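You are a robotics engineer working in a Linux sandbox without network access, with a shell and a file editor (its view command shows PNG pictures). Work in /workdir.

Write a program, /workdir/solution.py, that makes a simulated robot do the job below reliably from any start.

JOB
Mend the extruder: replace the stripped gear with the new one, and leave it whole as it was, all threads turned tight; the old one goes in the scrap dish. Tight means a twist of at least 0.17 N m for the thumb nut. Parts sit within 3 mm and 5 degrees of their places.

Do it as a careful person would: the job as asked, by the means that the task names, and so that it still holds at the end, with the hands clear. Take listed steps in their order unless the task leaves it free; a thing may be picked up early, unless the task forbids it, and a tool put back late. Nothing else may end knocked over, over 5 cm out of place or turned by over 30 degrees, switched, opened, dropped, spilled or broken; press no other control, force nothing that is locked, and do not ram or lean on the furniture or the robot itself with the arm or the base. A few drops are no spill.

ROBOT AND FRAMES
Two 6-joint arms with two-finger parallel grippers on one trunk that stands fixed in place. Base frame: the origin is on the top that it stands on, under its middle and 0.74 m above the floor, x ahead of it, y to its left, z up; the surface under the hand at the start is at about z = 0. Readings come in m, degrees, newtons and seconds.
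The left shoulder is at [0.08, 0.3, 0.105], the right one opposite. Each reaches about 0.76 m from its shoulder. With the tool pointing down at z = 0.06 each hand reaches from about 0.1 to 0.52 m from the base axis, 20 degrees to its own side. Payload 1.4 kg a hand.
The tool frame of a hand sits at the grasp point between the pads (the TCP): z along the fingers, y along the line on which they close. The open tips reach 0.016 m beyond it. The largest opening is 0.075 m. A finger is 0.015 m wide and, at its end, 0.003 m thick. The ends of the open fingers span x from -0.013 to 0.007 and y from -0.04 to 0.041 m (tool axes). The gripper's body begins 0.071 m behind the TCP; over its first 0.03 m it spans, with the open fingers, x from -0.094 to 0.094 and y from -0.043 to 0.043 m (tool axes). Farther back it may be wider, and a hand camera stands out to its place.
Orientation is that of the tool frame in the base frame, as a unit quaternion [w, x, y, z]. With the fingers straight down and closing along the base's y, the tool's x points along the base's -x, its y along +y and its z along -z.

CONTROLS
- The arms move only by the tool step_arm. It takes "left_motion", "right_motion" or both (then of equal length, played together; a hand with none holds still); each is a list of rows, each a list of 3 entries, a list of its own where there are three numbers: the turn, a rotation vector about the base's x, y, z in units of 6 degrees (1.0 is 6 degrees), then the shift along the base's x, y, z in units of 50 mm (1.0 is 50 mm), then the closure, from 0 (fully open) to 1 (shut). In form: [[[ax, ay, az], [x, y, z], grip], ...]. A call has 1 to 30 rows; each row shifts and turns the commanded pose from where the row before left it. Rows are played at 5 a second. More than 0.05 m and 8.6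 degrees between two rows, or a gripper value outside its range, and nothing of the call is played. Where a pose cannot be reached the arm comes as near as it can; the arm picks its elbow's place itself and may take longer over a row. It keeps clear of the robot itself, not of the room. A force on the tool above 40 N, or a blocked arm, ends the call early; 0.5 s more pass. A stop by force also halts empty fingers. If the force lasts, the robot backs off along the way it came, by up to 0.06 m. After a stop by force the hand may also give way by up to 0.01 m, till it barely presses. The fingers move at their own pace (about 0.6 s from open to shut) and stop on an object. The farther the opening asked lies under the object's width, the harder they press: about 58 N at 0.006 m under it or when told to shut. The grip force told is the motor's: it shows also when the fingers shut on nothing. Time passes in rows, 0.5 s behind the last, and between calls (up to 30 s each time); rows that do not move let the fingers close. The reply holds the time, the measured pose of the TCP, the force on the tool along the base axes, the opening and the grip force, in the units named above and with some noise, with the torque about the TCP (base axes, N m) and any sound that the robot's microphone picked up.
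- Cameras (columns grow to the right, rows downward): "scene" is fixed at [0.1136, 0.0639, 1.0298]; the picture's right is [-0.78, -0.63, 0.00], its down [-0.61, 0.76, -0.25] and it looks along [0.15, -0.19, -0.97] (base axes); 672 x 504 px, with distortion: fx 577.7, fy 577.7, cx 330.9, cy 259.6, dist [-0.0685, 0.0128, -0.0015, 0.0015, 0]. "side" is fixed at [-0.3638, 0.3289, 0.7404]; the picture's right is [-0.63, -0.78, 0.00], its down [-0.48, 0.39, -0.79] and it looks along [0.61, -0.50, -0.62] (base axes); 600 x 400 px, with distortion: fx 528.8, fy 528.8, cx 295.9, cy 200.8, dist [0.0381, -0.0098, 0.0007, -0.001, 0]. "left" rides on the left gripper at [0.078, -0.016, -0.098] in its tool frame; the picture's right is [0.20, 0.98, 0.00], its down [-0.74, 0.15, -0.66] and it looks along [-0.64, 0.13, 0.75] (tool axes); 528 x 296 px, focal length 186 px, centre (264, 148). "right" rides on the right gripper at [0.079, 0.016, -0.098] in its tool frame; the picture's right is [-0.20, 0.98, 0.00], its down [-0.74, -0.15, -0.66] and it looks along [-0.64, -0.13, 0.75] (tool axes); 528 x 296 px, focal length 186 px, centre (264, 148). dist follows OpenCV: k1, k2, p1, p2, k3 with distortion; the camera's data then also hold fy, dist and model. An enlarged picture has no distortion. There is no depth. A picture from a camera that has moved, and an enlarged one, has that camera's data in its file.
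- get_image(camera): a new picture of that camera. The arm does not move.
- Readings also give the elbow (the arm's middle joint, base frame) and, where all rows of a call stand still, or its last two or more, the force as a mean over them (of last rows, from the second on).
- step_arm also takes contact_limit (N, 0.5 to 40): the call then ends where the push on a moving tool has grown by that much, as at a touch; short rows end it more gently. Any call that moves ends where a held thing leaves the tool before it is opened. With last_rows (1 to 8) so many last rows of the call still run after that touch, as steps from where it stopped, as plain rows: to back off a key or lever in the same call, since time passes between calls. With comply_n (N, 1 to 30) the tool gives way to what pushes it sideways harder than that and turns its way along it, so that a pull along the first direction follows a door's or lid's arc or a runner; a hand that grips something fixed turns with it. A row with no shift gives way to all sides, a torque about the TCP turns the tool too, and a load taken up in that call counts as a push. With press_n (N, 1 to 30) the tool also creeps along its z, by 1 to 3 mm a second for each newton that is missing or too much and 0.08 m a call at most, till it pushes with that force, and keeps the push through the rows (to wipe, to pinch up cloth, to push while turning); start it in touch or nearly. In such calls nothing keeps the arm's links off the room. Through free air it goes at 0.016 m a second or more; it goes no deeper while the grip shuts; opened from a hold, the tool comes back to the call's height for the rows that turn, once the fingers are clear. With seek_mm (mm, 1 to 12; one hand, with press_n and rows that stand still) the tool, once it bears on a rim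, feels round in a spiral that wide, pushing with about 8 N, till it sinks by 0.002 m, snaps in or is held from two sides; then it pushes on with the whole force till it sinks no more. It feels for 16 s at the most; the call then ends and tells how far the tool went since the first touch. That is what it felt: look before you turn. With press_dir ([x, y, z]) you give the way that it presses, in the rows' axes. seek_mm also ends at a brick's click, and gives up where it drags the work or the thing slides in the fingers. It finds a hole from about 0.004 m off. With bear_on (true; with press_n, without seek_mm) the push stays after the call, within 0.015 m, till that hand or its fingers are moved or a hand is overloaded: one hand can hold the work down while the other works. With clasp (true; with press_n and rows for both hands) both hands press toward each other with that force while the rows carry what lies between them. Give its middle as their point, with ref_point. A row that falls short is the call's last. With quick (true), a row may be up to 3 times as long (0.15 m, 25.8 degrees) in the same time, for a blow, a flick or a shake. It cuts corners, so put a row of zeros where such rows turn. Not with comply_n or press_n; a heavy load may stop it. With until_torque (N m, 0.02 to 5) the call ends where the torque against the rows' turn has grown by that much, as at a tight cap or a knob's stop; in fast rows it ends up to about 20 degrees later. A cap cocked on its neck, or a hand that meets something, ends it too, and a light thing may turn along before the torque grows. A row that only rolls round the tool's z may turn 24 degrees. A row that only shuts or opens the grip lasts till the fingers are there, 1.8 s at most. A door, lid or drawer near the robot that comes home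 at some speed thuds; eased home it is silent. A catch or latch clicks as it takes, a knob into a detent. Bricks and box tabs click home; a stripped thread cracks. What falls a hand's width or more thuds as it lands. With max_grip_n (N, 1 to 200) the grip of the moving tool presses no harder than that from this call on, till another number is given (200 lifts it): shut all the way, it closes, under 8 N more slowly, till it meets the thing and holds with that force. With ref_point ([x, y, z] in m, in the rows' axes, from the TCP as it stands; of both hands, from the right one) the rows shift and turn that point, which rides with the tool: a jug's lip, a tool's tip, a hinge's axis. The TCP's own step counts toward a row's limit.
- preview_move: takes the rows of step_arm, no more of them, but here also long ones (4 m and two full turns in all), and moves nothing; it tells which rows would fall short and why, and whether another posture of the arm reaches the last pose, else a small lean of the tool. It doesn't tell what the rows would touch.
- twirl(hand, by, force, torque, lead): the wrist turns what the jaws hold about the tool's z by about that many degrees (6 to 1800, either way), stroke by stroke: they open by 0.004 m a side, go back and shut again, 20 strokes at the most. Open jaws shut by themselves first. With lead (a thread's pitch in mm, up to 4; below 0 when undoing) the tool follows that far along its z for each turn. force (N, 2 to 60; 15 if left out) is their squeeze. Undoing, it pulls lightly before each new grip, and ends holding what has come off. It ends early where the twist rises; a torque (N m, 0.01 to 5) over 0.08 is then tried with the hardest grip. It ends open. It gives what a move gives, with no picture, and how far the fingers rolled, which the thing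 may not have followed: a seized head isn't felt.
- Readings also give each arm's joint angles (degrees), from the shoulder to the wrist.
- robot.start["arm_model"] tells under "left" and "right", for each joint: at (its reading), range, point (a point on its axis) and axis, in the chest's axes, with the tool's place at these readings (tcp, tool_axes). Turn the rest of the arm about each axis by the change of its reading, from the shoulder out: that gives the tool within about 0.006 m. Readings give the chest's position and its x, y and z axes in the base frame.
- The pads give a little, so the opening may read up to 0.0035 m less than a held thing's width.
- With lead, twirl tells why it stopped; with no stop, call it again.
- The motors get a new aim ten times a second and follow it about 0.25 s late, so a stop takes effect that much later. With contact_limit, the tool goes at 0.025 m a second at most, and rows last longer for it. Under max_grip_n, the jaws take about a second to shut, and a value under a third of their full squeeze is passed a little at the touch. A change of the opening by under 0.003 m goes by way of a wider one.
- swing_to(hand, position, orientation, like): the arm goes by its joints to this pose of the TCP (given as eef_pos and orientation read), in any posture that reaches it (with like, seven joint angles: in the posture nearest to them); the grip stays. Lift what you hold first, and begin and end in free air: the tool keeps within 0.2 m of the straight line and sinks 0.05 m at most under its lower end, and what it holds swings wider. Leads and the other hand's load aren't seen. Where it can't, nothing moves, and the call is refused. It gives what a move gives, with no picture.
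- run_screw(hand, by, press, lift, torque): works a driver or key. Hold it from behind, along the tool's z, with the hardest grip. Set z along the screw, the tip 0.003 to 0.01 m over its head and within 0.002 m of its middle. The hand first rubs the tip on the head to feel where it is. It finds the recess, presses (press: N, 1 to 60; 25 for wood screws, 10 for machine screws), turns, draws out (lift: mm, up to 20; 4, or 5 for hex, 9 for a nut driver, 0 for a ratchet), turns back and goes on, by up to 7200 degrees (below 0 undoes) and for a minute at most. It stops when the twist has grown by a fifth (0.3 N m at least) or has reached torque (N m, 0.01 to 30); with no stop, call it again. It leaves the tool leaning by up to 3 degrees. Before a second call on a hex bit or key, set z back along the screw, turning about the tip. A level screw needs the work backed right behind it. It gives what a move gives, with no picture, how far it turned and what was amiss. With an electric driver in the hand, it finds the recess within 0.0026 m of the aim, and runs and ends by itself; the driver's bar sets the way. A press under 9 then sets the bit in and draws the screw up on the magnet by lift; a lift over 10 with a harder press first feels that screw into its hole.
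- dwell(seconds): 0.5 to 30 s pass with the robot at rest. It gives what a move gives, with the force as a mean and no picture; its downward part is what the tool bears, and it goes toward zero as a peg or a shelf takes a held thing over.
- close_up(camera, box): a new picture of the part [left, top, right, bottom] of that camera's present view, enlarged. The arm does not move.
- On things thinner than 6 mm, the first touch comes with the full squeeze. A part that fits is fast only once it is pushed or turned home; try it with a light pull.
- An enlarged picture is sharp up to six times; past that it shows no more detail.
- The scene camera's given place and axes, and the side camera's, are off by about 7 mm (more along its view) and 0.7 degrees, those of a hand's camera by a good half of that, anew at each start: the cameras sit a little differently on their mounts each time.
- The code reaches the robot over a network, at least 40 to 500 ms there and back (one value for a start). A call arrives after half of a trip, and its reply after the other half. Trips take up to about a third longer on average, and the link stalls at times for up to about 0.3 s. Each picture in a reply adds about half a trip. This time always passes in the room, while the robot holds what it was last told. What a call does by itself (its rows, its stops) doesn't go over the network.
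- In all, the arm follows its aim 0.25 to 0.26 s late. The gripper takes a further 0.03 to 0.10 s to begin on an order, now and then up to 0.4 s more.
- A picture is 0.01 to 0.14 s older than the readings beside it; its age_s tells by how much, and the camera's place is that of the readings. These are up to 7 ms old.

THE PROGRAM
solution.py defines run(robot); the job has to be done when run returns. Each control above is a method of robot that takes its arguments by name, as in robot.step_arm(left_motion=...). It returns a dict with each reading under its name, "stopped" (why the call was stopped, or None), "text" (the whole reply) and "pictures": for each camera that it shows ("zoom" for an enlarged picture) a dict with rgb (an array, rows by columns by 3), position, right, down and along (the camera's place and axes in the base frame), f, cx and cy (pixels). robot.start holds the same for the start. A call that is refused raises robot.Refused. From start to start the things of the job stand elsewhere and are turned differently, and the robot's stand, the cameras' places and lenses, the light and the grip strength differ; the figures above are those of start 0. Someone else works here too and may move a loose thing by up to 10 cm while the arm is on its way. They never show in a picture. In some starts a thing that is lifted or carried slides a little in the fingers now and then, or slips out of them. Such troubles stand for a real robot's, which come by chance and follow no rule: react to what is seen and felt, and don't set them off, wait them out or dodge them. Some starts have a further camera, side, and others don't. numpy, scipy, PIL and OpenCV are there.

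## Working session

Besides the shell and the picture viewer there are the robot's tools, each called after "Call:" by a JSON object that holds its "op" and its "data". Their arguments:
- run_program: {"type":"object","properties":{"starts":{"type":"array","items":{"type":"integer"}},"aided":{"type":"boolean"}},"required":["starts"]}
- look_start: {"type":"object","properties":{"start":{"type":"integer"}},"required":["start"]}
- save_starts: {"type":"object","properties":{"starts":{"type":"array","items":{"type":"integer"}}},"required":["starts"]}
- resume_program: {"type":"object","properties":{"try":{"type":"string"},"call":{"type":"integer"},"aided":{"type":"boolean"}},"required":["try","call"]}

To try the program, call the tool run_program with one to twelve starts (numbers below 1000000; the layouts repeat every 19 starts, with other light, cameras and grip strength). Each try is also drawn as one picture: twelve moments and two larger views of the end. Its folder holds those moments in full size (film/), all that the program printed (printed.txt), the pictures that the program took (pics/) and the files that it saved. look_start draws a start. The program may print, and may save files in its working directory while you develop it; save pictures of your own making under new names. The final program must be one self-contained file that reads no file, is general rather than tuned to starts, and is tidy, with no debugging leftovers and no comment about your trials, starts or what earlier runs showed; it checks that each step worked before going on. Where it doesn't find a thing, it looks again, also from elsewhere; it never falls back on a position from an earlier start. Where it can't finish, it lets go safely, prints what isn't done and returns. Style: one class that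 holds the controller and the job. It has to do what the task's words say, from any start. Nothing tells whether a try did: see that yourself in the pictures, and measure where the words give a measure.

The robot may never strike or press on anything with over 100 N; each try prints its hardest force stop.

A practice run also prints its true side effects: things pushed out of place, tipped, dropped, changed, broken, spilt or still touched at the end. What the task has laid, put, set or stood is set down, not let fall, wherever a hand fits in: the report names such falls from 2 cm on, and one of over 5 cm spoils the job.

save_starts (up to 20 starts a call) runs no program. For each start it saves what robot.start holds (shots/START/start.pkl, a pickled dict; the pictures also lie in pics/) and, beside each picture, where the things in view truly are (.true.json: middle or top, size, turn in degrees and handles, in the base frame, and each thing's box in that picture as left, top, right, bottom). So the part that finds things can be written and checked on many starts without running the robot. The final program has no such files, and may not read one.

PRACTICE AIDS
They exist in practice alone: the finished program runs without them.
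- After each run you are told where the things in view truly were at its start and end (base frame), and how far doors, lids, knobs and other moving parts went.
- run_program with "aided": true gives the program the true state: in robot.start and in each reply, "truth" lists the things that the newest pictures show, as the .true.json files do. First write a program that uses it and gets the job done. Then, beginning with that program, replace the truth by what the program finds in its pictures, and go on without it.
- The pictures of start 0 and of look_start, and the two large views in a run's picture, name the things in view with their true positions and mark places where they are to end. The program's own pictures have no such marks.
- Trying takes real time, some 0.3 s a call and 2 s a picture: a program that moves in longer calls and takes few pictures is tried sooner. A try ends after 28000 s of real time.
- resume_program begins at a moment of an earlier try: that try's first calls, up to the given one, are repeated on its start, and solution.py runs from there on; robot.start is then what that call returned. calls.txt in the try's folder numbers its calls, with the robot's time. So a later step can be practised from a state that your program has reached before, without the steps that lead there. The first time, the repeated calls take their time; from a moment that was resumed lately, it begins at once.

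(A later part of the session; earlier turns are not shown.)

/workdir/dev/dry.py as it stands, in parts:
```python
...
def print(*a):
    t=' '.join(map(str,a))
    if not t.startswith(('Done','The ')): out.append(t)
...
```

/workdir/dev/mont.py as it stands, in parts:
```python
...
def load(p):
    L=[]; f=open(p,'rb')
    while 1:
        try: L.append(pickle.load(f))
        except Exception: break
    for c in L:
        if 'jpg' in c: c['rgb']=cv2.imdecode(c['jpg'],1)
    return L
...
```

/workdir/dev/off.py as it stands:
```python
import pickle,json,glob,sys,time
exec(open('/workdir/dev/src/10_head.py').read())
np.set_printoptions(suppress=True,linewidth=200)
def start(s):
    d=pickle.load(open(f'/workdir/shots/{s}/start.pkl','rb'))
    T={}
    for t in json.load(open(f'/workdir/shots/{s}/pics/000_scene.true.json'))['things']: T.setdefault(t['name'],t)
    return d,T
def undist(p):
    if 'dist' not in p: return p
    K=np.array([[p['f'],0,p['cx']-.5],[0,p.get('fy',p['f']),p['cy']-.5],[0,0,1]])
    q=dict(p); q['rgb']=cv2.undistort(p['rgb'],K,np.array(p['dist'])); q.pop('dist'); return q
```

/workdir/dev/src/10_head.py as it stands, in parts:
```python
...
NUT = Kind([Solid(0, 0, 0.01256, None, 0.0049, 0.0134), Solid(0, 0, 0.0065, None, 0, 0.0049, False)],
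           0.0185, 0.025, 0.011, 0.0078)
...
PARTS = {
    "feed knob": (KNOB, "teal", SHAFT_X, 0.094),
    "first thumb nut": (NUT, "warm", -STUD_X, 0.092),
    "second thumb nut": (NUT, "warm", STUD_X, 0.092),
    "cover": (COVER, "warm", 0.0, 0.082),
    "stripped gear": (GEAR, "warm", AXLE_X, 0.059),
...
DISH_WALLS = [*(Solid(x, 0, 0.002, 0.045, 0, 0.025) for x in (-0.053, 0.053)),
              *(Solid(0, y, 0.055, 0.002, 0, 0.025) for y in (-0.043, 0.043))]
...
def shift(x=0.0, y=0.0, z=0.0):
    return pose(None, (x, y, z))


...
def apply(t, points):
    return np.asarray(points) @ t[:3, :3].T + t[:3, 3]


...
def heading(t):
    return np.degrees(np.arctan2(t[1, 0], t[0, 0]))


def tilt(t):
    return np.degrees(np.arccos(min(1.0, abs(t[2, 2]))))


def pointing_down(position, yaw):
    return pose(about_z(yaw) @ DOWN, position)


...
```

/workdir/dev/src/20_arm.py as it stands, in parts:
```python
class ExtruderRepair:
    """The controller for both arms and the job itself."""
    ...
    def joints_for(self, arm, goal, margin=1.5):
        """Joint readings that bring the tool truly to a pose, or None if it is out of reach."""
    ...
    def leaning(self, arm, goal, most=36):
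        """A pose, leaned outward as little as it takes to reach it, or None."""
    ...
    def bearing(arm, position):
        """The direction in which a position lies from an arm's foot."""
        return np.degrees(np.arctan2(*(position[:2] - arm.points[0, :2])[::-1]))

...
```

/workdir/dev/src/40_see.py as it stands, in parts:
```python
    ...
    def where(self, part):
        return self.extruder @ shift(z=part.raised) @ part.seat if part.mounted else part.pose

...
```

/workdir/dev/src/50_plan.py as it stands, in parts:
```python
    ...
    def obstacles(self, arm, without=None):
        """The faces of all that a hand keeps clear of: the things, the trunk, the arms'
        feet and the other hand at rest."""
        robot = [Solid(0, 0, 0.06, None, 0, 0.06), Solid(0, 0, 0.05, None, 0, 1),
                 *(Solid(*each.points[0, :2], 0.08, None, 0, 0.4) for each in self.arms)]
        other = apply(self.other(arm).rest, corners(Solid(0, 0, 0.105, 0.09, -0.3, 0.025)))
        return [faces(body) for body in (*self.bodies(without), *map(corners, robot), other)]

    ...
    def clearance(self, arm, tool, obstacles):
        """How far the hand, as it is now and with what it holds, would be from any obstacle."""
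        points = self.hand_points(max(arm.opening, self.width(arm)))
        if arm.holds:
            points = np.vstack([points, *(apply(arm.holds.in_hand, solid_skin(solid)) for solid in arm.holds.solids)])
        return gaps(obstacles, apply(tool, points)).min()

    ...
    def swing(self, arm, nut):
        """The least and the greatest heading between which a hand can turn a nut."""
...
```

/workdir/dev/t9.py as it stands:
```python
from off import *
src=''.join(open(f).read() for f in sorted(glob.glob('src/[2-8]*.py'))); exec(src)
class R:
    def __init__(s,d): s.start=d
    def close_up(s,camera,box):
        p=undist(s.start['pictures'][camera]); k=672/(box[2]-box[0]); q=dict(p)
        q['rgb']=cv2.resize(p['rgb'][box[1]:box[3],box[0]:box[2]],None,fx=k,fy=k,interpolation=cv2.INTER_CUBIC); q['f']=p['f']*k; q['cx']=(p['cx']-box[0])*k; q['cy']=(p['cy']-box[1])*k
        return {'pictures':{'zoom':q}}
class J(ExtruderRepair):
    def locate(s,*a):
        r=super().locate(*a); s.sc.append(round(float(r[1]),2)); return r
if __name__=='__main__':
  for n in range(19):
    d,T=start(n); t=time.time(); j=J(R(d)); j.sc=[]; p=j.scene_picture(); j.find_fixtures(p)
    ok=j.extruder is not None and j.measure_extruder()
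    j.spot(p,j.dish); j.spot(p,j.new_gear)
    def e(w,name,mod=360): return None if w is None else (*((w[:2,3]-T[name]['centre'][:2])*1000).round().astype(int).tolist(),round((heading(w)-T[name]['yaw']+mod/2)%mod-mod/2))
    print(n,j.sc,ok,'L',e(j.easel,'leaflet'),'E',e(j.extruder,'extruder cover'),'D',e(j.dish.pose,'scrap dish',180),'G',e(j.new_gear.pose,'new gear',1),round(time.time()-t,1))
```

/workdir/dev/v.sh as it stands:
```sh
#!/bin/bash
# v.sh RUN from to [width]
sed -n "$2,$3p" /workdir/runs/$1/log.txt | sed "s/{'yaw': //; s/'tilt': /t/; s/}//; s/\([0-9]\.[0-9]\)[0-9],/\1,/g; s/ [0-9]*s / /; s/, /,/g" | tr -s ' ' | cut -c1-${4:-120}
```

Call:
{"op": "run_program", "data": {"starts": [0,5,7,11,16,17,15,9], "aided": true}}

```text
start 0: the program ran to its end; ended at 1023 s after 596 calls; force stops 0; side effects: none; picture: runs/018_start0/film.png
truly, at the start (base frame, m): new gear middle [0.113, -0.08, 0.01], turned -165.0 degrees; extruder cover middle [0.235, 0.03, 0.087], turned -90.0 degrees; thumb nut middle [0.235, 0.086, 0.099], turned -90.0 degrees; thumb nut middle [0.235, -0.026, 0.099], turned -90.0 degrees; feed knob middle [0.235, 0.039, 0.103], turned -90.0 degrees; stripped gear middle [0.235, 0.015, 0.069], turned -90.0 degrees; scrap top [0.222, -0.133, 0.004], turned -176.0 degrees; scrap dish middle [0.222, -0.133, 0.013], turned -176.0 degrees; leaflet middle [0.531, -0.01, 0.133], turned -72.0 degrees; filament spool middle [0.615, -0.51, 0.033], turned 144.0 degrees; stock carton middle [0.615, 0.55, 0.055], turned -95.0 degrees
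truly, at the end (base frame, m): new gear middle [0.235, 0.015, 0.069], turned -160.0 degrees; extruder cover middle [0.235, 0.031, 0.087], turned -90.0 degrees; thumb nut middle [0.235, 0.086, 0.099], turned -91.0 degrees; thumb nut middle [0.235, -0.026, 0.099], turned 39.0 degrees; feed knob middle [0.235, 0.039, 0.103], turned -90.0 degrees; stripped gear middle [0.223, -0.128, 0.014], turned -6.0 degrees; scrap top [0.222, -0.133, 0.004], turned -176.0 degrees; scrap dish middle [0.222, -0.133, 0.013], turned -176.0 degrees; filament spool middle [0.615, -0.51, 0.033], turned 144.0 degrees; stock carton middle [0.615, 0.55, 0.055], turned -95.0 degrees; leaflet middle [0.531, -0.01, 0.133], turned -72.0 degrees
Trouble: the first thumb nut slipped out of the fingers.
Trouble: the cover slipped out of the fingers.
Trouble: the feed knob slipped out of the fingers.

start 5: the program ran to its end; ended at 242 s after 129 calls; force stops 0; side effects: none; picture: runs/018_start5/film.png
truly, at the start (base frame, m): new gear middle [0.18, -0.123, 0.01], turned -168.0 degrees; extruder cover middle [0.235, 0.03, 0.087], turned -90.0 degrees; thumb nut middle [0.235, 0.086, 0.099], turned -90.0 degrees; thumb nut middle [0.235, -0.026, 0.099], turned -90.0 degrees; feed knob middle [0.235, 0.039, 0.103], turned -90.0 degrees; stripped gear middle [0.235, 0.015, 0.069], turned -90.0 degrees; scrap top [0.181, -0.228, 0.004], turned -175.0 degrees; leaflet middle [0.404, 0.119, 0.133], turned -96.0 degrees; scrap dish middle [0.181, -0.228, 0.013], turned -175.0 degrees; filament spool middle [0.615, -0.51, 0.033], turned 144.0 degrees; stock carton middle [0.615, 0.55, 0.055], turned -95.0 degrees
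truly, at the end (base frame, m): new gear middle [0.18, -0.123, 0.01], turned -168.0 degrees; extruder cover middle [0.235, 0.03, 0.087], turned -90.0 degrees; thumb nut middle [0.218, 0.182, 0.007], turned -88.0 degrees; thumb nut middle [0.235, -0.026, 0.099], turned -90.0 degrees; feed knob middle [0.137, 0.101, 0.009], turned -179.0 degrees; stripped gear middle [0.235, 0.015, 0.069], turned -90.0 degrees; scrap top [0.181, -0.228, 0.004], turned -175.0 degrees; scrap dish middle [0.181, -0.228, 0.013], turned -175.0 degrees; leaflet middle [0.404, 0.119, 0.133], turned -96.0 degrees; filament spool middle [0.615, -0.51, 0.033], turned 144.0 degrees; stock carton middle [0.615, 0.55, 0.055], turned -95.0 degrees
Trouble: the left hand does not get over [ 0.237 -0.008  0.11 ].
Trouble: the left hand does not get over [ 0.237 -0.008  0.11 ].
Trouble: the left hand does not get over [ 0.237 -0.008  0.11 ].
Trouble: the left hand does not get over [ 0.237 -0.008  0.11 ].
Trouble: the left hand does not get over [ 0.237 -0.008  0.11 ].
Trouble: the left hand does not get over [ 0.237 -0.008  0.11 ].
Trouble: the left hand does not get over [ 0.237 -0.008  0.11 ].
Trouble: the left hand does not get over [ 0.237 -0.008  0.11 ].
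Not done: take off the second thumb nut; take off the cover; put the stripped gear in the scrap dish; put on the new gear; put on the cover; put on the first thumb nut; put on the second thumb nut; put on the feed knob; draw the hands clear.

start 7: the program ran to its end; ended at 154 s after 63 calls; force stops 0; side effects: none; picture: runs/018_start7/film.png
truly, at the start (base frame, m): new gear middle [0.306, 0.131, 0.01], turned -167.0 degrees; extruder cover middle [0.235, 0.13, 0.087], turned -90.0 degrees; thumb nut middle [0.235, 0.186, 0.099], turned -90.0 degrees; thumb nut middle [0.235, 0.074, 0.099], turned -90.0 degrees; feed knob middle [0.235, 0.139, 0.103], turned -90.0 degrees; scrap top [0.234, -0.065, 0.004], turned 178.0 degrees; filament spool middle [0.615, -0.41, 0.033], turned 144.0 degrees; leaflet middle [0.5, 0.032, 0.133], turned -94.0 degrees; scrap dish middle [0.234, -0.065, 0.013], turned 178.0 degrees; stock carton middle [0.615, 0.65, 0.055], turned -95.0 degrees
truly, at the end (base frame, m): new gear middle [0.306, 0.131, 0.01], turned -167.0 degrees; extruder cover middle [0.235, 0.13, 0.087], turned -90.0 degrees; thumb nut middle [0.235, 0.186, 0.099], turned -90.0 degrees; thumb nut middle [0.235, 0.074, 0.099], turned -90.0 degrees; feed knob middle [0.096, 0.13, 0.009], turned 120.0 degrees; scrap top [0.234, -0.065, 0.004], turned 178.0 degrees; scrap dish middle [0.234, -0.065, 0.013], turned 178.0 degrees; filament spool middle [0.615, -0.41, 0.033], turned 144.0 degrees; leaflet middle [0.5, 0.032, 0.133], turned -94.0 degrees
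Trouble: no clear way leads the left hand to [0.222 0.174 0.136].
Trouble: no clear way leads the left hand to [0.222 0.174 0.13 ].
Trouble: no clear way leads the left hand to [0.222 0.174 0.13 ].
Trouble: no clear way leads the left hand to [0.222 0.174 0.13 ].
Trouble: no clear way leads the left hand to [0.222 0.174 0.13 ].
Trouble: no clear way leads the left hand to [0.222 0.174 0.13 ].
Trouble: no clear way leads the left hand to [0.222 0.174 0.13 ].
Trouble: no clear way leads the left hand to [0.222 0.174 0.13 ].
Not done: take off the first thumb nut; take off the second thumb nut; take off the cover; put the stripped gear in the scrap dish; put on the new gear; put on the cover; put on the first thumb nut; put on the second thumb nut; put on the feed knob; draw the hands clear.

start 11: the program ran to its end; ended at 1110 s after 664 calls; force stops 0; side effects: none; picture: runs/018_start11/film.png
truly, at the start (base frame, m): new gear middle [0.205, -0.206, 0.01], turned -119.0 degrees; extruder cover middle [0.235, 0.03, 0.087], turned -90.0 degrees; thumb nut middle [0.235, 0.086, 0.099], turned -90.0 degrees; thumb nut middle [0.235, -0.026, 0.099], turned -90.0 degrees; feed knob middle [0.235, 0.039, 0.103], turned -90.0 degrees; stripped gear middle [0.235, 0.015, 0.069], turned -90.0 degrees; scrap top [0.313, -0.094, 0.004], turned 70.0 degrees; scrap dish middle [0.313, -0.094, 0.013], turned 70.0 degrees; leaflet middle [0.528, 0.02, 0.133], turned -84.0 degrees; filament spool middle [0.615, -0.51, 0.033], turned 144.0 degrees; stock carton middle [0.615, 0.55, 0.055], turned -95.0 degrees
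truly, at the end (base frame, m): new gear middle [0.235, 0.015, 0.069], turned -75.0 degrees; extruder cover middle [0.235, 0.031, 0.087], turned -90.0 degrees; thumb nut middle [0.235, 0.086, 0.099], turned -98.0 degrees; thumb nut middle [0.235, -0.026, 0.099], turned 47.0 degrees; feed knob middle [0.235, 0.039, 0.103], turned -90.0 degrees; stripped gear middle [0.316, -0.095, 0.014], turned 20.0 degrees; scrap top [0.313, -0.094, 0.004], turned 70.0 degrees; scrap dish middle [0.313, -0.094, 0.013], turned 70.0 degrees; filament spool middle [0.615, -0.51, 0.033], turned 144.0 degrees; stock carton middle [0.615, 0.55, 0.055], turned -95.0 degrees; leaflet middle [0.528, 0.02, 0.133], turned -84.0 degrees
Trouble: the cover slipped out of the fingers.

start 16: the program ran to its end; ended at 2981 s after 1614 calls; force stops 0; side effects: none; picture: runs/018_start16/film.png
truly, at the start (base frame, m): new gear middle [0.314, 0.117, 0.01], turned 17.0 degrees; extruder cover middle [0.185, 0.13, 0.087], turned -90.0 degrees; thumb nut middle [0.185, 0.186, 0.099], turned -90.0 degrees; thumb nut middle [0.185, 0.074, 0.099], turned -90.0 degrees; feed knob middle [0.185, 0.139, 0.103], turned -90.0 degrees; scrap top [0.102, 0.087, 0.004], turned -92.0 degrees; filament spool middle [0.565, -0.41, 0.033], turned 144.0 degrees; leaflet middle [0.503, 0.137, 0.133], turned -74.0 degrees; scrap dish middle [0.102, 0.087, 0.013], turned -92.0 degrees; stock carton middle [0.565, 0.65, 0.055], turned -95.0 degrees
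truly, at the end (base frame, m): new gear middle [0.185, 0.115, 0.069], turned -44.0 degrees; extruder cover middle [0.185, 0.131, 0.087], turned -90.0 degrees; thumb nut middle [0.185, 0.186, 0.099], turned 22.0 degrees; thumb nut middle [0.233, 0.457, 0.007], turned 28.0 degrees; feed knob middle [0.312, 0.203, 0.009], turned -100.0 degrees; stripped gear middle [0.104, 0.089, 0.014], turned -81.0 degrees; scrap top [0.102, 0.087, 0.004], turned -92.0 degrees; filament spool middle [0.565, -0.41, 0.033], turned 144.0 degrees; leaflet middle [0.503, 0.137, 0.133], turned -74.0 degrees; scrap dish middle [0.102, 0.087, 0.013], turned -92.0 degrees; stock carton middle [0.565, 0.65, 0.055], turned -95.0 degrees
Trouble: the first thumb nut slipped out of the fingers.
Trouble: the left hand was stopped in row 11 (left hand): the held thing left the tool; the commanded pose is now the measured one.
Trouble: the first thumb nut does not get tight.
Trouble: the first thumb nut does not come off.
Trouble: the first thumb nut does not come off.
Trouble: the first thumb nut does not come off.
Trouble: the first thumb nut does not come off.
Trouble: the first thumb nut does not come off.
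Trouble: the first thumb nut does not come off.
Trouble: the first thumb nut does not come off.
Not done: put on the first thumb nut; put on the second thumb nut; put on the feed knob; draw the hands clear.

start 17: the program ran to its end; ended at 1153 s after 814 calls; force stops 0; side effects: none; picture: runs/018_start17/film.png
truly, at the start (base frame, m): new gear middle [0.26, 0.038, 0.01], turned -15.0 degrees; extruder cover middle [0.329, 0.209, 0.087], turned -135.0 degrees; thumb nut middle [0.368, 0.248, 0.099], turned -135.0 degrees; thumb nut middle [0.289, 0.169, 0.099], turned -135.0 degrees; feed knob middle [0.335, 0.215, 0.103], turned -135.0 degrees; stripped gear middle [0.318, 0.198, 0.069], turned -135.0 degrees; scrap top [0.103, 0.093, 0.004], turned -38.0 degrees; filament spool middle [0.216, -0.442, 0.033], turned 99.0 degrees; leaflet middle [0.56, -0.031, 0.133], turned -147.0 degrees; scrap dish middle [0.103, 0.093, 0.013], turned -38.0 degrees
truly, at the end (base frame, m): new gear middle [0.318, 0.198, 0.069], turned 77.0 degrees; extruder cover middle [0.328, 0.208, 0.087], turned -135.0 degrees; thumb nut middle [0.368, 0.248, 0.099], turned -141.0 degrees; thumb nut middle [0.289, 0.169, 0.099], turned 34.0 degrees; feed knob middle [0.335, 0.215, 0.103], turned -104.0 degrees; stripped gear middle [0.106, 0.092, 0.014], turned 142.0 degrees; scrap top [0.102, 0.093, 0.004], turned -39.0 degrees; filament spool middle [0.216, -0.442, 0.033], turned 99.0 degrees; scrap dish middle [0.102, 0.093, 0.013], turned -39.0 degrees; leaflet middle [0.56, -0.031, 0.133], turned -147.0 degrees
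Trouble: the cover is not where it was.
Trouble: the feed knob slipped out of the fingers.

start 15: the program ran to its end; ended at 1171 s after 593 calls; force stops 0; side effects: none; picture: runs/018_start15/film.png
truly, at the start (base frame, m): new gear middle [0.145, 0.122, 0.01], turned 130.0 degrees; extruder cover middle [0.235, 0.03, 0.087], turned -90.0 degrees; thumb nut middle [0.235, 0.086, 0.099], turned -90.0 degrees; thumb nut middle [0.235, -0.026, 0.099], turned -90.0 degrees; feed knob middle [0.235, 0.039, 0.103], turned -90.0 degrees; stripped gear middle [0.235, 0.015, 0.069], turned -90.0 degrees; scrap top [0.131, -0.1, 0.004], turned -87.0 degrees; leaflet middle [0.463, 0.063, 0.133], turned -75.0 degrees; filament spool middle [0.615, -0.51, 0.033], turned 144.0 degrees; scrap dish middle [0.131, -0.1, 0.013], turned -87.0 degrees; stock carton middle [0.615, 0.55, 0.055], turned -95.0 degrees
truly, at the end (base frame, m): new gear middle [0.235, 0.015, 0.069], turned 121.0 degrees; extruder cover middle [0.235, 0.031, 0.087], turned -90.0 degrees; thumb nut middle [0.235, 0.086, 0.099], turned -123.0 degrees; thumb nut middle [0.235, -0.026, 0.099], turned 28.0 degrees; feed knob middle [0.235, 0.039, 0.103], turned -91.0 degrees; stripped gear middle [0.137, -0.098, 0.014], turned -56.0 degrees; scrap top [0.131, -0.1, 0.004], turned -87.0 degrees; scrap dish middle [0.131, -0.1, 0.013], turned -87.0 degrees; leaflet middle [0.463, 0.063, 0.133], turned -75.0 degrees; stock carton middle [0.615, 0.55, 0.055], turned -95.0 degrees; filament spool middle [0.615, -0.51, 0.033], turned 144.0 degrees
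Trouble: the new gear is not where it was.
Trouble: the new gear is not where it was.

start 9: the program ran to its end; ended at 1061 s after 630 calls; force stops 0; side effects: none; picture: runs/018_start9/film.png
truly, at the start (base frame, m): new gear middle [0.187, -0.084, 0.01], turned 141.0 degrees; extruder cover middle [0.235, 0.08, 0.087], turned -90.0 degrees; thumb nut middle [0.235, 0.136, 0.099], turned -90.0 degrees; thumb nut middle [0.235, 0.024, 0.099], turned -90.0 degrees; feed knob middle [0.235, 0.089, 0.103], turned -90.0 degrees; stripped gear middle [0.235, 0.065, 0.069], turned -90.0 degrees; scrap top [0.245, -0.22, 0.004], turned -90.0 degrees; scrap dish middle [0.245, -0.22, 0.013], turned -90.0 degrees; leaflet middle [0.489, -0.051, 0.133], turned -84.0 degrees; filament spool middle [0.615, -0.46, 0.033], turned 144.0 degrees; stock carton middle [0.615, 0.6, 0.055], turned -95.0 degrees
truly, at the end (base frame, m): new gear middle [0.235, 0.065, 0.069], turned 121.0 degrees; extruder cover middle [0.236, 0.08, 0.087], turned -90.0 degrees; thumb nut middle [0.235, 0.136, 0.099], turned -8.0 degrees; thumb nut middle [0.235, 0.024, 0.099], turned -17.0 degrees; feed knob middle [0.235, 0.089, 0.103], turned -91.0 degrees; stripped gear middle [0.25, -0.222, 0.014], turned 180.0 degrees; scrap top [0.245, -0.22, 0.004], turned -90.0 degrees; scrap dish middle [0.245, -0.22, 0.013], turned -90.0 degrees; leaflet middle [0.489, -0.051, 0.133], turned -84.0 degrees; filament spool middle [0.615, -0.46, 0.033], turned 144.0 degrees; stock carton middle [0.615, 0.6, 0.055], turned -95.0 degrees
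Trouble: the left hand was stopped in row 11 (left hand): the held thing left the tool; the commanded pose is now the measured one.
```

```bash
cd /workdir/runs; grep -n '>>>' 018_start16/log.txt | cut -c1-110; n=$(grep -n 'screw_down' 018_start16/log.txt | head -1 | cut -d: -f1); ../dev/v.sh 018_start16 $((n-14)) $((n+75)) 100
```

```text
43:>>> Done: find the things.
99:>>> Done: take off the feed knob.
267:>>> Trouble: the first thumb nut slipped out of the fingers.
275:>>> Done: take off the first thumb nut.
296:>>> Trouble: the left hand was stopped in row 11 (left hand): the held thing left the tool; the commanded 
415:>>> Done: take off the second thumb nut.
475:>>> Done: take off the cover.
538:>>> Done: put the stripped gear in the scrap dish.
641:>>> Done: put on the new gear.
746:>>> Done: put on the cover.
1099:>>> Trouble: the first thumb nut does not get tight.
1409:>>> Trouble: the first thumb nut does not come off.
1721:>>> Trouble: the first thumb nut does not come off.
2020:>>> Trouble: the first thumb nut does not come off.
2318:>>> Trouble: the first thumb nut does not come off.
2622:>>> Trouble: the first thumb nut does not come off.
2931:>>> Trouble: the first thumb nut does not come off.
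3242:>>> Trouble: the first thumb nut does not come off.
3252:>>> Not done: put on the first thumb nut; put on the second thumb nut; put on the feed knob; draw the han
 TRUE thumb nut [186. 186. 100.] 154.0,t180
#443 . l1 [195.2 185.3 108.4] y-81 t0.7 F [-1.2,-0.1,0.97] Tz -0.01 w 0.0238 60 
 TRUE thumb nut [185. 186. 99.] 154.0,t180
#444 . l1 [194.8 185.4 107.5] y-81 t0.4 F [0.2,-2.1,8.96] Tz -0.03 w 0.0238 60 
#444 lower -> True
#444 held_height left first thumb nut
#445 . l1 [194.7 185.4 107.9] y-81 t0.4 F [-1.3,-0.0,0.14] Tz 0.01 w 0.0238 60 
#446 fit[111] n2 sh0.94 e141 [-0.1 0. -0. ] [ 0.1 0.2 -0. ] 0.1s
#446 held [ 0. 0. 19.6] axis [-0.2 -0.1] at [195.6 185.9 88.3]
#447 fit[112] n18 sh0.77 e410 [0.8 0.6 0.3] [ 0.1 -0.3 0.1] 0.7s
#447 held_height -> -0.0038 raised 0.0
#447 let_go left
#448 . l1 [194.7 186. 107.9] y-81 t0.7 F [-1.8,-0.3,-1.66] Tz 0.03 w 0.0238 60 
#449 . l0 [195.8 186.1 108.2] y-81 t0.5 F [-1.0,0.1,-1.04] Tz -0.01 w 0.0386 0 
#449 screw_down left first thumb nut
#449 swing left first thumb nut
#449 swing -> (-160.27526893788675,-80.27526893788675) raised 0.0
#450 . l2 [196.8 185.2 110.5] y-81 t0.3 F [0.5,0.3,0.3] Tz -0.01 w 0.0367 0 
#450 sight_mounted left first thumb nut
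#451 fit[113] n20 sh0.76 e409 [ 0.1 -0.1 0.2] [-0. -0.2 0.2] 0.7s
#452 fit[114] n2 sh0.91 e217 [-0.7 0.3 -4.3] [ 0.1 0.8 -0. ] 0.2s
#452 sight_mounted -> True raised -4.3
 TRUE extruder cover [185. 131. 87.] -91.0,t0
#453 . l7 [195.1 186.1 109.2] y-157 t1.2 F [-3.1,-1.4,14.1] Tz 0.14 w 0.0238 35 
 TRUE extruder cover [186. 131. 87.] -90.0,t0
#454 . l7 [193.5 186.4 111.6] y-81 t0.4 F [-0.3,1.7,-0.4] Tz 0.01 w 0.0367 0 
 TRUE extruder cover [185. 131. 88.] -91.0,t1
 TRUE thumb nut [185. 187. 99.] -3.0,t179
#455 . l7 [195.6 186.7 111. ] y-156 t0.5 F [-1.8,-0.7,8.3] Tz 0.04 w 0.0238 35 
 TRUE extruder cover [185. 131. 87.] -91.0,t0
 TRUE thumb nut [185. 186. 99.] -4.0,t180
#456 . l7 [196.5 184.6 109.9] y-80 t0.2 F [-1.1,0.6,-1.1] Tz -0.01 w 0.0367 0 
 TRUE thumb nut [186. 186. 99.] -82.0,t179
#457 . l7 [194.5 185.5 109.9] y-157 t0.8 F [-2.0,-0.2,0.5] Tz 0.05 w 0.0238 35 
#458 . l7 [194.4 185.9 110.8] y-80 t0.3 F [-0.5,1.2,-1.1] Tz 0.02 w 0.0367 0 
 TRUE thumb nut [185. 187. 99.] -160.0,t179
#459 . l8 [195.7 186.8 110.6] y-157 t0.5 F [-1.1,-1.3,5.7] Tz 0.02 w 0.0238 35 
#460 . l7 [196.5 185.3 110. ] y-80 t0.2 F [0.1,0.0,0.2] Tz -0.01 w 0.0374 0 
#460 sight_mounted left first thumb nut
#461 fit[115] n20 sh0.82 e404 [1.7 0.3 0.4] [ 0. -0.3 0.1] 0.7s
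#462 fit[116] n2 sh0.90 e219 [-0.8 -0.1 -4.9] [0.5 0.2 0. ] 0.2s
#462 sight_mounted -> True raised -4.9
 TRUE thumb nut [185. 185. 99.] 118.0,t180
#463 . l7 [194.8 185.6 108.5] y-158 t0.6 F [-3.3,-1.3,14.8] Tz 0.05 w 0.0238 35 
 TRUE extruder cover [186. 131. 87.] -90.0,t0
 TRUE thumb nut [185. 186. 99.] 118.0,t180
#464 . l7 [194.4 185.2 110.6] y-80 t0.3 F [-1.4,0.9,-0.9] Tz -0.02 w 0.0371 0 
 TRUE extruder cover [185. 131. 87.] -91.0,t0
#465 . l8 [195.2 186.2 110.2] y-157 t0.9 F [-1.4,-0.3,3.9] Tz 0.05 w 0.0238 36 
#466 . l7 [195.2 185. 111. ] y-80 t0.1 F [-1.1,-0.3,-0.3] Tz -0.04 w 0.0371 0 
 TRUE thumb nut [185. 187. 99.] -37.0,t179
#467 . l8 [194.5 186.8 111. ] y-157 t0.9 F [-2.1,-1.9,6.8] Tz 0.09 w 0.0238 35 
 TRUE thumb nut [185. 186. 99.] -39.0,t180
#468 . l7 [197. 186.1 111.1] y-80 t0.2 F [1.1,0.3,-0.1] Tz -0.02 w 0.0367 0 
#469 . l8 [194. 185.8 110.6] y-157 t0.6 F [-1.2,-1.1,10.6] Tz 0.08 w 0.0238 36 
#470 . l7 [194.1 185.2 110.5] y-80 t0.3 F [0.1,0.9,0.2] Tz -0.03 w 0.0367 0 
#470 sight_mounted left first thumb nut
#471 fit[117] n20 sh0.82 e396 [ 1.1 -0.3 -0.3] [-0.1 -0.3 0. ] 0.8s
#472 fit[118] n2 sh0.92 e218 [-0.3 -0. -4. ] [ 0.3 0.7 -0. ] 0.1s
#472 sight_mounted -> True raised -4.0
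 TRUE extruder cover [185. 131. 88.] -91.0,t1
#473 . l8 [194.5 186.6 108.6] y-158 t0.7 F [-5.6,-2.2,20.5] Tz 0.2 w 0.0238 36 
 TRUE extruder cover [186. 131. 87.] -90.0,t0
#474 . l7 [194.5 185.7 109.9] y-80 t0.2 F [-1.2,0.3,-0.9] Tz -0.02 w 0.0374 0 
 TRUE extruder cover [185. 131. 87.] -91.0,t0
#475 . l7 [194.9 185.4 110.1] y-157 t0.8 F [-0.2,-1.0,1.4] Tz 0.0 w 0.0238 35 
 TRUE thumb nut [185. 185. 99.] 86.0,t180
#476 . l7 [195.3 185.7 110.4] y-80 t0.2 F [-0.7,0.6,-0.5] Tz -0.02 w 0.0367 0 
 TRUE thumb nut [185. 187. 99.] 13.0,t179
#477 . l7 [195. 186.5 110.1] y-156 t0.5 F [-1.5,0.0,5.7] Tz 0.08 w 0.0238 35 
 TRUE thumb nut [185. 186. 99.] 11.0,t180
#478 . l7 [195.7 185.1 111.1] y-80 t0.3 F [-1.2,1.2,-0.3] Tz -0.04 w 0.0367 0 
 TRUE thumb nut [186. 186. 99.] -69.0,t179
#479 . l8 [195.2 186. 110.8] y-157 t0.7 F [-0.8,-1.4,6.4] Tz 0.06 w 0.0238 36 
#480 . l7 [195.3 185.3 110.1] y-80 t0.2 F [-1.0,-0.1,-1.0] Tz -0.01 w 0.0367 0 
#480 sight_mounted left first thumb nut
#481 fit[119] n20 sh0.80 e396 [ 1. -0.5 -0.1] [-0.1 -0.2 -0.2] 0.7s
#482 fit[120] n2 sh0.95 e218 [-0.3 0.3 -3.6] [-0.1 0.7 0. ] 0.2s
#482 sight_mounted -> True raised -3.6
#483 . l8 [194.7 186.2 109.5] y-158 t0.8 F [-4.6,-1.5,15.3] Tz 0.15 w 0.0238 35 
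 TRUE extruder cover [186. 131. 87.] -90.0,t0
 TRUE thumb nut [185. 186. 99.] -148.0,t180
#484 . l7 [196. 184.7 110.3] y-81 t0.3 F [-0.4,0.0,0.5] Tz -0.01 w 0.0367 0 
 TRUE extruder cover [185. 131. 87.] -91.0,t0
#485 . l7 [194.4 185.5 110.4] y-157 t0.6 F [-0.7,-1.4,1.3] Tz 0.04 w 0.0238 35 
#486 . l7 [194.4 185.3 111.6] y-80 t0.4 F [-0.9,0.4,-0.9] Tz 0.01 w 0.0367 0 
 TRUE thumb nut [185. 187. 99.] 57.0,t179
#487 . l8 [195.3 187. 111.1] y-157 t0.9 F [-2.7,-0.7,9.8] Tz 0.12 w 0.0238 35 
 TRUE thumb nut [185. 186. 99.] 55.0,t180
#488 . l7 [195.6 185.6 109.7] y-80 t0.2 F [-1.4,0.7,-1.2] Tz -0.02 w 0.0367 0 
```

```bash
cd /workdir/runs; ../dev/v.sh 018_start16 250 300 110; for r in 016_* 017_* 018_*; do grep -B4 -A3 'slipped out\|held thing left' $r/log.txt | grep -v '>>>' | grep -A3 -B1 'w 0.00\|held thing' | grep TRUE | sed "s/^ */$r /" | cut -c1-100; done
```

```text
#143 . l0 [193.5 186. 114. ] y-82 t0.9 F [-0.1,-0.1,0.3] Tz -0.03 w 0.0238 59 
#143 draw_off left first thumb nut
 TRUE thumb nut [185. 186. 109.] -62.0,t1
#144 . l1 [194. 186.3 119.4] y-82 t0.8 F [-0.5,0.5,-1.09] Tz 0.0 w 0.0238 59 
 TRUE thumb nut [186. 186. 114.] -62.0,t1
#145 . l1 [194.5 186.2 123.9] y-81 t0.7 F [-0.9,1.2,-1.72] Tz -0.01 w 0.0238 59 
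 TRUE thumb nut [185. 187. 118.] -62.0,t1
#146 . l1 [194.6 186.7 128. ] y-81 t0.8 F [-1.0,0.3,-1.71] Tz 0.01 w 0.0238 59 
#146 draw_off -> True raised 0.0
#147 fit[30] n2 sh0.99 e139 [-1.2 0.2 1. ] [-0. 0.9 -0. ] 0.1s
#147 held [-0. 0.2 17. ] axis [-0.8 -1.2] at [195.4 187.1 111. ]
#147 park left left
#147 look_round
#148 set_down left [339.7 379.9 17. ]
#148 go_round left [339.7 379.9 37. ]
 TRUE thumb nut [341. 404. 7.] -106.0,t180
#149 . l26 [338.1 380.8 65.4] y60 t0.2 F [1.2,0.1,0.6] Tz 0.02 w 0.0 43 stopped in row 26 (left hand): the hel
>>> Trouble: the first thumb nut slipped out of the fingers.
#149 back_off first thumb nut
#150 . l1 [334.8 379.8 66.2] y60 t0.7 F [-0.1,0.2,-1.11] Tz 0.05 w 0.0 43 
#151 . l0 [334.8 379.8 66.3] y60 t0.6 F [-0.0,0.5,-1.3] Tz -0.01 w 0.0 43 
#152 . l2 [330.9 378.5 77.8] y60 t1.3 F [-0.2,-0.6,-0.94] Tz 0.03 w 0.0 43 
#152 take_off first thumb nut
#152 find first thumb nut
#153 locate[31] 0.94 (array([345.3,399. ]),144)
>>> Done: take off the first thumb nut.
CKPT 153
#153 take_off second thumb nut
#153 unscrew left second thumb nut
#153 swing left second thumb nut
#153 swing -> (-139.252730678937,30.747269321062987) raised 0.0
#153 reach_round left second thumb nut [194.8 73.4 110.5]
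#153 go_round left [194.8 73.4 135.5]
#154 . l19 [193.9 73.6 137.2] y30 t0.7 F [1.4,-1.2,0.89] Tz 0.01 w 0.041 0 
#155 fit[32] n20 sh0.85 e747 [ 0.9 -0.5 0.1] [-0.1 0.4 0.3] 0.6s
#156 . l1 [194.2 74.3 130.9] y31 t0.3 F [1.2,-1.1,0.67] Tz -0.02 w 0.041 0 
#157 fit[33] n20 sh0.88 e735 [ 0.2 -0.2 0.4] [-0. 0.1 0. ] 0.5s
#158 . l3 [195.4 72.8 111.2] y31 t0.3 F [0.4,0.2,0.63] Tz -0.03 w 0.041 0 
#159 fit[34] n20 sh0.89 e722 [ 0.1 -0.7 -0.2] [-0.1 0.1 0. ] 0.5s
#160 . l13 [188.2 65.6 108.7] y-137 t3.5 F [-3.6,-2.8,8.9] Tz 0.15 w 0.0371 0 
#160 sight_mounted left second thumb nut
#161 fit[35] n20 sh0.83 e296 [-1.2 1.2 0.6] [-0.1 -0.1 0.2] 0.7s
#162 fit[36] n2 sh0.98 e218 [-0.5 0.4 0.7] [0.1 0.4 0. ] 0.2s
#162 sight_mounted -> True raised 0.7
 TRUE extruder cover [185. 131. 87.] -89.0,t0
#163 . l14 [205.4 63.5 108.7] y-39 t4.0 F [-0.6,0.6,-0.4] Tz 0.0 w 0.0195 0 stopped in row 11 (left hand): the
>>> Trouble: the left hand was stopped in row 11 (left hand): the held thing left the tool; the commanded pose
#163 back_off second thumb nut
#164 . l1 [205.8 63. 108.6] y-42 t4.7 F [-0.0,-1.0,0.11] Tz 0.05 w 0.0195 0 
#165 . l0 [205.8 63. 108.6] y-42 t4.7 F [0.3,-1.4,-0.14] Tz 0.02 w 0.0195 0 
#166 . l4 [206.8 65.2 137.3] y-47 t4.6 F [-0.3,0.6,-0.81] Tz -0.01 w 0.0195 0 
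017_start11 TRUE thumb nut [260. 307.   7.] {'yaw': -100.0, 'tilt': 0}
017_start11 TRUE new gear [149. -67.  10.] {'yaw': -105.0, 'tilt': 0}
017_start16 TRUE thumb nut [313. 106.  13.] {'yaw': 26.0, 'tilt': 90}
018_start0 TRUE thumb nut [287. 267.   7.] {'yaw': -93.0, 'tilt': 0}
018_start0 TRUE extruder cover [235.  30.  87.] {'yaw': -90.0, 'tilt': 0}
018_start0 TRUE feed knob [ 84. 105.   9.] {'yaw': -65.0, 'tilt': 0}
018_start11 TRUE extruder cover [235.  30.  87.] {'yaw': -90.0, 'tilt': 0}
018_start16 TRUE thumb nut [341. 404.   7.] {'yaw': -106.0, 'tilt': 180}
018_start16 TRUE extruder cover [185. 131.  87.] {'yaw': -89.0, 'tilt': 0}
018_start17 TRUE feed knob [331. 440.   9.] {'yaw': -84.0, 'tilt': 0}
```

```bash
cd /workdir/runs; ../dev/v.sh 018_start16 300 335 110 | grep -v TRUE; n=$(grep -n '>>> Trouble' 018_start9/log.txt | head -1 | cut -d: -f1);  ../dev/v.sh 018_start9 $((n-14)) $((n+25)) 110 | grep -v TRUE
```

```text
#166 . l4 [206.8 65.2 137.3] y-47 t4.6 F [-0.3,0.6,-0.81] Tz -0.01 w 0.0195 0 
#166 take_off second thumb nut
#166 unscrew left second thumb nut
#166 swing left second thumb nut
#166 swing -> (-139.252730678937,30.747269321062987) raised 0.7
#166 reach_round left second thumb nut [194.8 73.4 111.2]
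#166 go_round left [194.8 73.4 136.2]
#167 . l13 [193.7 71.6 137.3] y30 t0.8 F [0.7,-1.6,0.67] Tz 0.0 w 0.0413 0 
#168 fit[37] n20 sh0.81 e753 [-0.2 -0.1 -0.3] [0. 0.1 0.3] 0.8s
#169 . l1 [193. 74.7 132.6] y31 t0.3 F [0.7,-0.9,0.54] Tz -0.01 w 0.0413 0 
#170 . l1 [193.7 74.1 131.3] y31 t0.2 F [-0.3,-0.1,0.84] Tz 0.02 w 0.0413 0 
#171 fit[38] n20 sh0.79 e734 [0.1 0.4 0. ] [0.1 0.1 0.2] 0.9s
#172 . l3 [194.8 73.8 112.1] y31 t0.2 F [0.0,0.5,0.78] Tz -0.02 w 0.0413 0 
#173 fit[39] n20 sh0.82 e718 [ 0.1 -0.3 -0.4] [ 0. 0. -0.1] 0.9s
#174 . l13 [196.8 74.8 109. ] y-138 t0.0 F [1.3,-1.6,0.2] Tz 0.01 w 0.0374 0 
#174 sight_mounted left second thumb nut
#175 fit[40] n20 sh0.73 e383 [ 1.9 -0.7 0.8] [-0. -0.2 -0.2] 0.8s
#176 fit[41] n2 sh0.99 e219 [-0.4 0. -0.3] [-0.2 0.1 -0. ] 0.2s
#176 sight_mounted -> True raised 0.4
#177 . l14 [191.2 72. 108.7] y27 t0.6 F [-1.1,-2.0,-2.5] Tz -0.06 w 0.0238 39 
#178 . l13 [194.9 73. 110.8] y-139 t0.1 F [1.1,-2.3,0.5] Tz 0.02 w 0.0371 0 
#179 . l14 [193.9 73.2 110.5] y27 t0.8 F [2.1,-0.7,0.5] Tz -0.03 w 0.0238 35 
#180 . l13 [195. 73.6 112.3] y-139 t0.0 F [0.4,-2.1,0.9] Tz 0.04 w 0.0371 0 
#181 . l14 [193.3 72.9 111.5] y27 t0.7 F [1.4,1.4,0.7] Tz -0.05 w 0.0238 35 
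#182 . l13 [194.6 73.1 112.1] y-139 t0.1 F [1.0,-1.4,1.4] Tz 0.04 w 0.0367 0 
#183 . l14 [193.3 72.8 111.6] y28 t0.7 F [2.2,-0.8,0.6] Tz -0.04 w 0.0238 35 
#184 . l13 [194.6 72.7 112.3] y-139 t0.1 F [1.2,-1.9,0.9] Tz 0.01 w 0.0371 0 
#184 sight_mounted left second thumb nut
#185 fit[42] n20 sh0.72 e370 [ 1.1 -0.5 0.5] [-0. -0.2 -0.1] 0.8s
#186 fit[43] n2 sh0.99 e218 [-0.3 -0. 0.3] [-0. 0.2 0. ] 0.2s
#186 sight_mounted -> True raised 2.2
#187 . l14 [194.2 73.5 111.8] y27 t0.9 F [0.3,-1.1,0.0] Tz -0.04 w 0.0238 35 
#188 . l13 [195.6 73.7 113. ] y-139 t0.0 F [1.2,-0.8,0.2] Tz -0.01 w 0.0371 0 
#189 . l14 [193. 73. 112.3] y27 t0.5 F [0.1,1.5,0.0] Tz -0.02 w 0.0238 35 
#104 reach_round left second thumb nut [229.6 22.6 110.5]
#104 go_round left [229.6 22.6 135.5]
#105 . l17 [228.4 21.6 136.7] y31 t0.8 F [-0.5,0.8,-0.32] Tz -0.04 w 0.0405 0 
#106 fit[26] n20 sh0.95 e743 [ 0.7 -0.3 0.4] [ 0. -0.1 0. ] 0.5s
#107 . l1 [228.9 23.3 131.6] y31 t0.3 F [0.3,0.2,0.79] Tz 0.02 w 0.0405 0 
#108 fit[27] n20 sh0.95 e736 [ 0.4 -0.4 -0.1] [-0. -0. -0.1] 0.5s
#109 . l3 [229.7 23. 109.9] y32 t0.1 F [-0.0,-0.1,0.38] Tz -0.01 w 0.0405 0 
#110 fit[28] n20 sh0.95 e716 [ 0.1 -0.1 0.1] [ 0. -0. 0.] 0.5s
#111 . l13 [223.9 12.7 109.3] y-137 t3.4 F [-3.3,-5.8,9.0] Tz 0.11 w 0.0365 0 
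#111 sight_mounted left second thumb nut
#112 fit[29] n20 sh0.85 e297 [-2. 2.6 1.6] [0.5 0.2 0.3] 0.8s
#113 fit[30] n2 sh0.98 e217 [-0.4 0.3 0.5] [-0.2 0.4 0. ] 0.2s
#113 sight_mounted -> True raised 0.5
#114 . l14 [239.3 11.2 109.4] y-42 t5.4 F [-1.1,0.7,-0.9] Tz 0.02 w 0.0193 0 stopped in row 11 (left hand): th
>>> Trouble: the left hand was stopped in row 11 (left hand): the held thing left the tool; the commanded pose
#114 back_off second thumb nut
#115 . l1 [240.5 11.2 109.6] y-46 t5.9 F [-1.8,1.5,-1.31] Tz 0.03 w 0.0193 0 
#116 . l0 [240.6 11.2 109.6] y-46 t5.9 F [-1.3,1.5,-1.07] Tz 0.06 w 0.0193 0 
#117 . l4 [240.8 14. 140.4] y-51 t5.8 F [-1.5,1.9,-1.08] Tz 0.01 w 0.0191 0 
#117 take_off second thumb nut
#117 unscrew left second thumb nut
#117 swing left second thumb nut
#117 swing -> (-138.5748418700886,31.425158129911416) raised 0.5
#117 reach_round left second thumb nut [229.6 22.6 111. ]
#117 go_round left [229.6 22.6 136. ]
#118 . l14 [228.5 21.7 135.2] y31 t0.6 F [0.6,-0.7,0.2] Tz -0.02 w 0.0412 0 
#119 fit[31] n20 sh0.93 e736 [-0.5 0.4 0.4] [ 0.1 -0.1 0.1] 0.4s
#120 . l1 [228.7 22.8 132.5] y31 t0.7 F [1.6,-1.9,0.65] Tz 0.01 w 0.0412 0 
#121 . l1 [230. 22.8 131.9] y31 t0.6 F [0.9,-1.0,0.27] Tz -0.03 w 0.0412 0 
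#122 fit[32] n20 sh0.94 e739 [ 0.4 0.2 -0.2] [ 0.1 -0.1 -0.1] 0.5s
#123 . l3 [229.3 23.2 110.1] y31 t0.3 F [1.5,-1.9,0.63] Tz 0.0 w 0.0412 0 
#124 fit[33] n20 sh0.92 e716 [ 0.9 -0.8 -0.3] [-0. -0.1 -0.2] 0.5s
#125 . l13 [231.4 23.8 110.5] y-137 t0.4 F [2.6,-2.4,0.2] Tz 0.0 w 0.0372 0 
#125 sight_mounted left second thumb nut
#126 fit[34] n20 sh0.81 e387 [1.8 0.2 1.6] [ 0.5 -0.3 0.1] 0.8s
#127 fit[35] n2 sh0.99 e218 [-0.2 0.4 0. ] [-0.1 0.4 0. ] 0.2s
#127 sight_mounted -> True raised 0.5
#128 . l14 [227.1 21.5 109.2] y28 t0.8 F [-0.3,-0.9,-1.0] Tz -0.01 w 0.0237 34 
#129 . l13 [230. 22.3 111.4] y-139 t0.2 F [1.1,-2.5,0.7] Tz 0.02 w 0.0367 0 
```

```bash
cd /workdir/dev; ls ../runs/018_start5 ../runs/018_start7 | tr '\n' ' '; cat > ck.py <<'E'
from t9 import *
import __main__
def fromck(path):
    d=pickle.load(open(path,'rb')); j=ExtruderRepair(R(d.pop('start'))); d.pop('n'); j.__dict__.update(d)
    for p in j.parts: p.kind=PARTS[p.name][0]; p.solids=p.kind.solids
    j.dish.solids=DISH_WALLS
    return j
def mm(v): return (np.asarray(v)*1000).round(1)
E
cat > t19.py <<'E'
from ck import *
for run,ck,k in (('018_start5',None,1),('018_start7',None,0)):
    f=sorted(glob.glob(f'../runs/{run}/ck_*.pkl'),key=lambda s:int(s.split('_')[-1][:-4]))[-1]
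    j=fromck(f); a=j.worker; nut=j.nuts[k]; lo,hi=j.swing(a,nut); mid=apply(j.where(nut),(0,0,NUT.grip))
    print(run,mm(a.points[0]),np.degrees(a.limits).round().tolist(),'bearing',j.bearing(a,mid),lo,hi,mm(j.easel[:3,3]),heading(j.easel))
    a.opening=0.041; ob=j.obstacles(a)
    for y in (hi,(lo+hi)/2,lo):
      for z in (0,0.018,0.025,0.04):
        t=shift(z=z)@pointing_down(mid,y); q=j.joints_for(a,t,0); l=j.leaning(a,t)
        print(round(y),z,None if q is None else np.degrees(q).round(),None if l is None else round(tilt(l)),mm(j.clearance(a,t,ob)))
E
OMP_NUM_THREADS=1 python3 t19.py; grep -A12 'take_off first' ../runs/018_start7/log.txt | head -20 | cut -c1-120
```

```text
../runs/018_start5: calls.txt ck_0.pkl ck_104.pkl ck_13.pkl ck_38.pkl film film.png log.pkl log.txt pics printed.txt solution.py  ../runs/018_start7: calls.txt ck_0.pkl ck_13.pkl ck_38.pkl film film.png log.pkl log.txt pics printed.txt solution.py 018_start5 [ 59.9 300.   64.1] [[-148.0, 173.0], [-88.0, 118.0], [2.0, 175.0], [-88.0, 88.0], [2.0, 178.0], [-118.0, 118.0]] bearing -60.19715708205387 -10.19715708205387 59.80284291794613 [409.1 134.4   0. ] -96.17036644864673
60 0 [ 54.  19.  85.  79.  91. 116.] None 2.5
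60 0.018 [ 54.  19.  81.  84.  91. 116.] None 7.8
60 0.025 [ 54.  20.  79.  85.  91. 116.] None 14.1
60 0.04 None None 29.1
25 0 [53. 25. 77. 82. 91. 80.] 0 2.5
25 0.018 [53. 26. 72. 86. 91. 80.] 4 7.9
25 0.025 [53. 26. 70. 88. 91. 80.] 4 14.1
25 0.04 None 8 29.1
-10 0 [55. 31. 68. 85. 91. 47.] 0 2.5
-10 0.018 None 4 8.0
-10 0.025 None 4 14.1
-10 0.04 None 8 29.1
018_start7 [ 60.2 300.   64.1] [[-148.0, 173.0], [-88.0, 118.0], [2.0, 175.0], [-88.0, 88.0], [2.0, 178.0], [-118.0, 118.0]] bearing -37.77170239546359 -117.77170239546359 52.22829760453641 [488.7  18.9   0. ] -93.66985957959918
52 0 [ 22. -14. 119.  72.  91.  75.] 0 2.5
52 0.018 [ 22. -14. 115.  76.  91.  75.] 0 8.0
52 0.025 [ 22. -14. 114.  78.  91.  75.] 0 14.1
52 0.04 [ 22. -14. 110.  81.  91.  75.] 0 27.9
-33 0 [ 34.  -6. 113.  71.  91.   2.] 0 2.5
-33 0.018 [ 34.  -6. 109.  75.  91.   2.] 0 7.8
-33 0.025 [ 34.  -6. 107.  77.  91.   2.] 0 14.1
-33 0.04 [ 34.  -6. 104.  80.  91.   2.] 0 27.7
-118 0 [ 46. -13. 119.  73.  91. -71.] 0 2.5
-118 0.018 [ 46. -13. 115.  77.  91. -71.] 0 7.7
-118 0.025 [ 46. -13. 113.  78.  91. -71.] 0 14.1
-118 0.04 [ 46. -13. 109.  82.  91. -71.] 0 29.1
#38 68s take_off first thumb nut
#38 68s  unscrew left first thumb nut
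#38 68s   swing left first thumb nut
#38 68s     swing -> (-117.77170239546359, 52.22829760453641) raised 0.0
#38 68s   reach_round left first thumb nut [222.2 174.4 110.5]
#38 68s    go_round left [222.2 174.4 135.5]
>>> Trouble: no clear way leads the left hand to [0.222 0.174 0.136].
#38 68s back_off first thumb nut
#39 76s    . l1 [ 82.5 118.9  43.8] y160 t1.2 F [-0.1, 0.04, -0.33] Tz -0.04 w 0.0413 0  
#40 77s    . l0 [ 82.8 118.9  44.4] y160 t1.3 F [-0.15, -1.28, 0.12] Tz 0.0 w 0.0533 0  
#41 79s    . l2 [ 81.9 117.7  53.5] y159 t1.3 F [0.56, 0.0, -1.2] Tz 0.0 w 0.0533 0  
#41 79s take_off first thumb nut
#41 79s  unscrew left first thumb nut
#41 79s   swing left first thumb nut
#41 79s     swing -> (-117.77170239546359, 52.22829760453641) raised 0.0
#41 79s   reach_round left first thumb nut [222.2 174.4 110.5]
#41 79s    go_round left [222.2 174.4 130.5]
>>> Trouble: no clear way leads the left hand to [0.222 0.174 0.13 ].
#41 79s back_off first thumb nut
#42 85s    . l1 [ 82.3 117.4  54.3] y160 t1.4 F [-0.06, -0.29, -0.71] Tz 0.01 w 0.0413 0  
```

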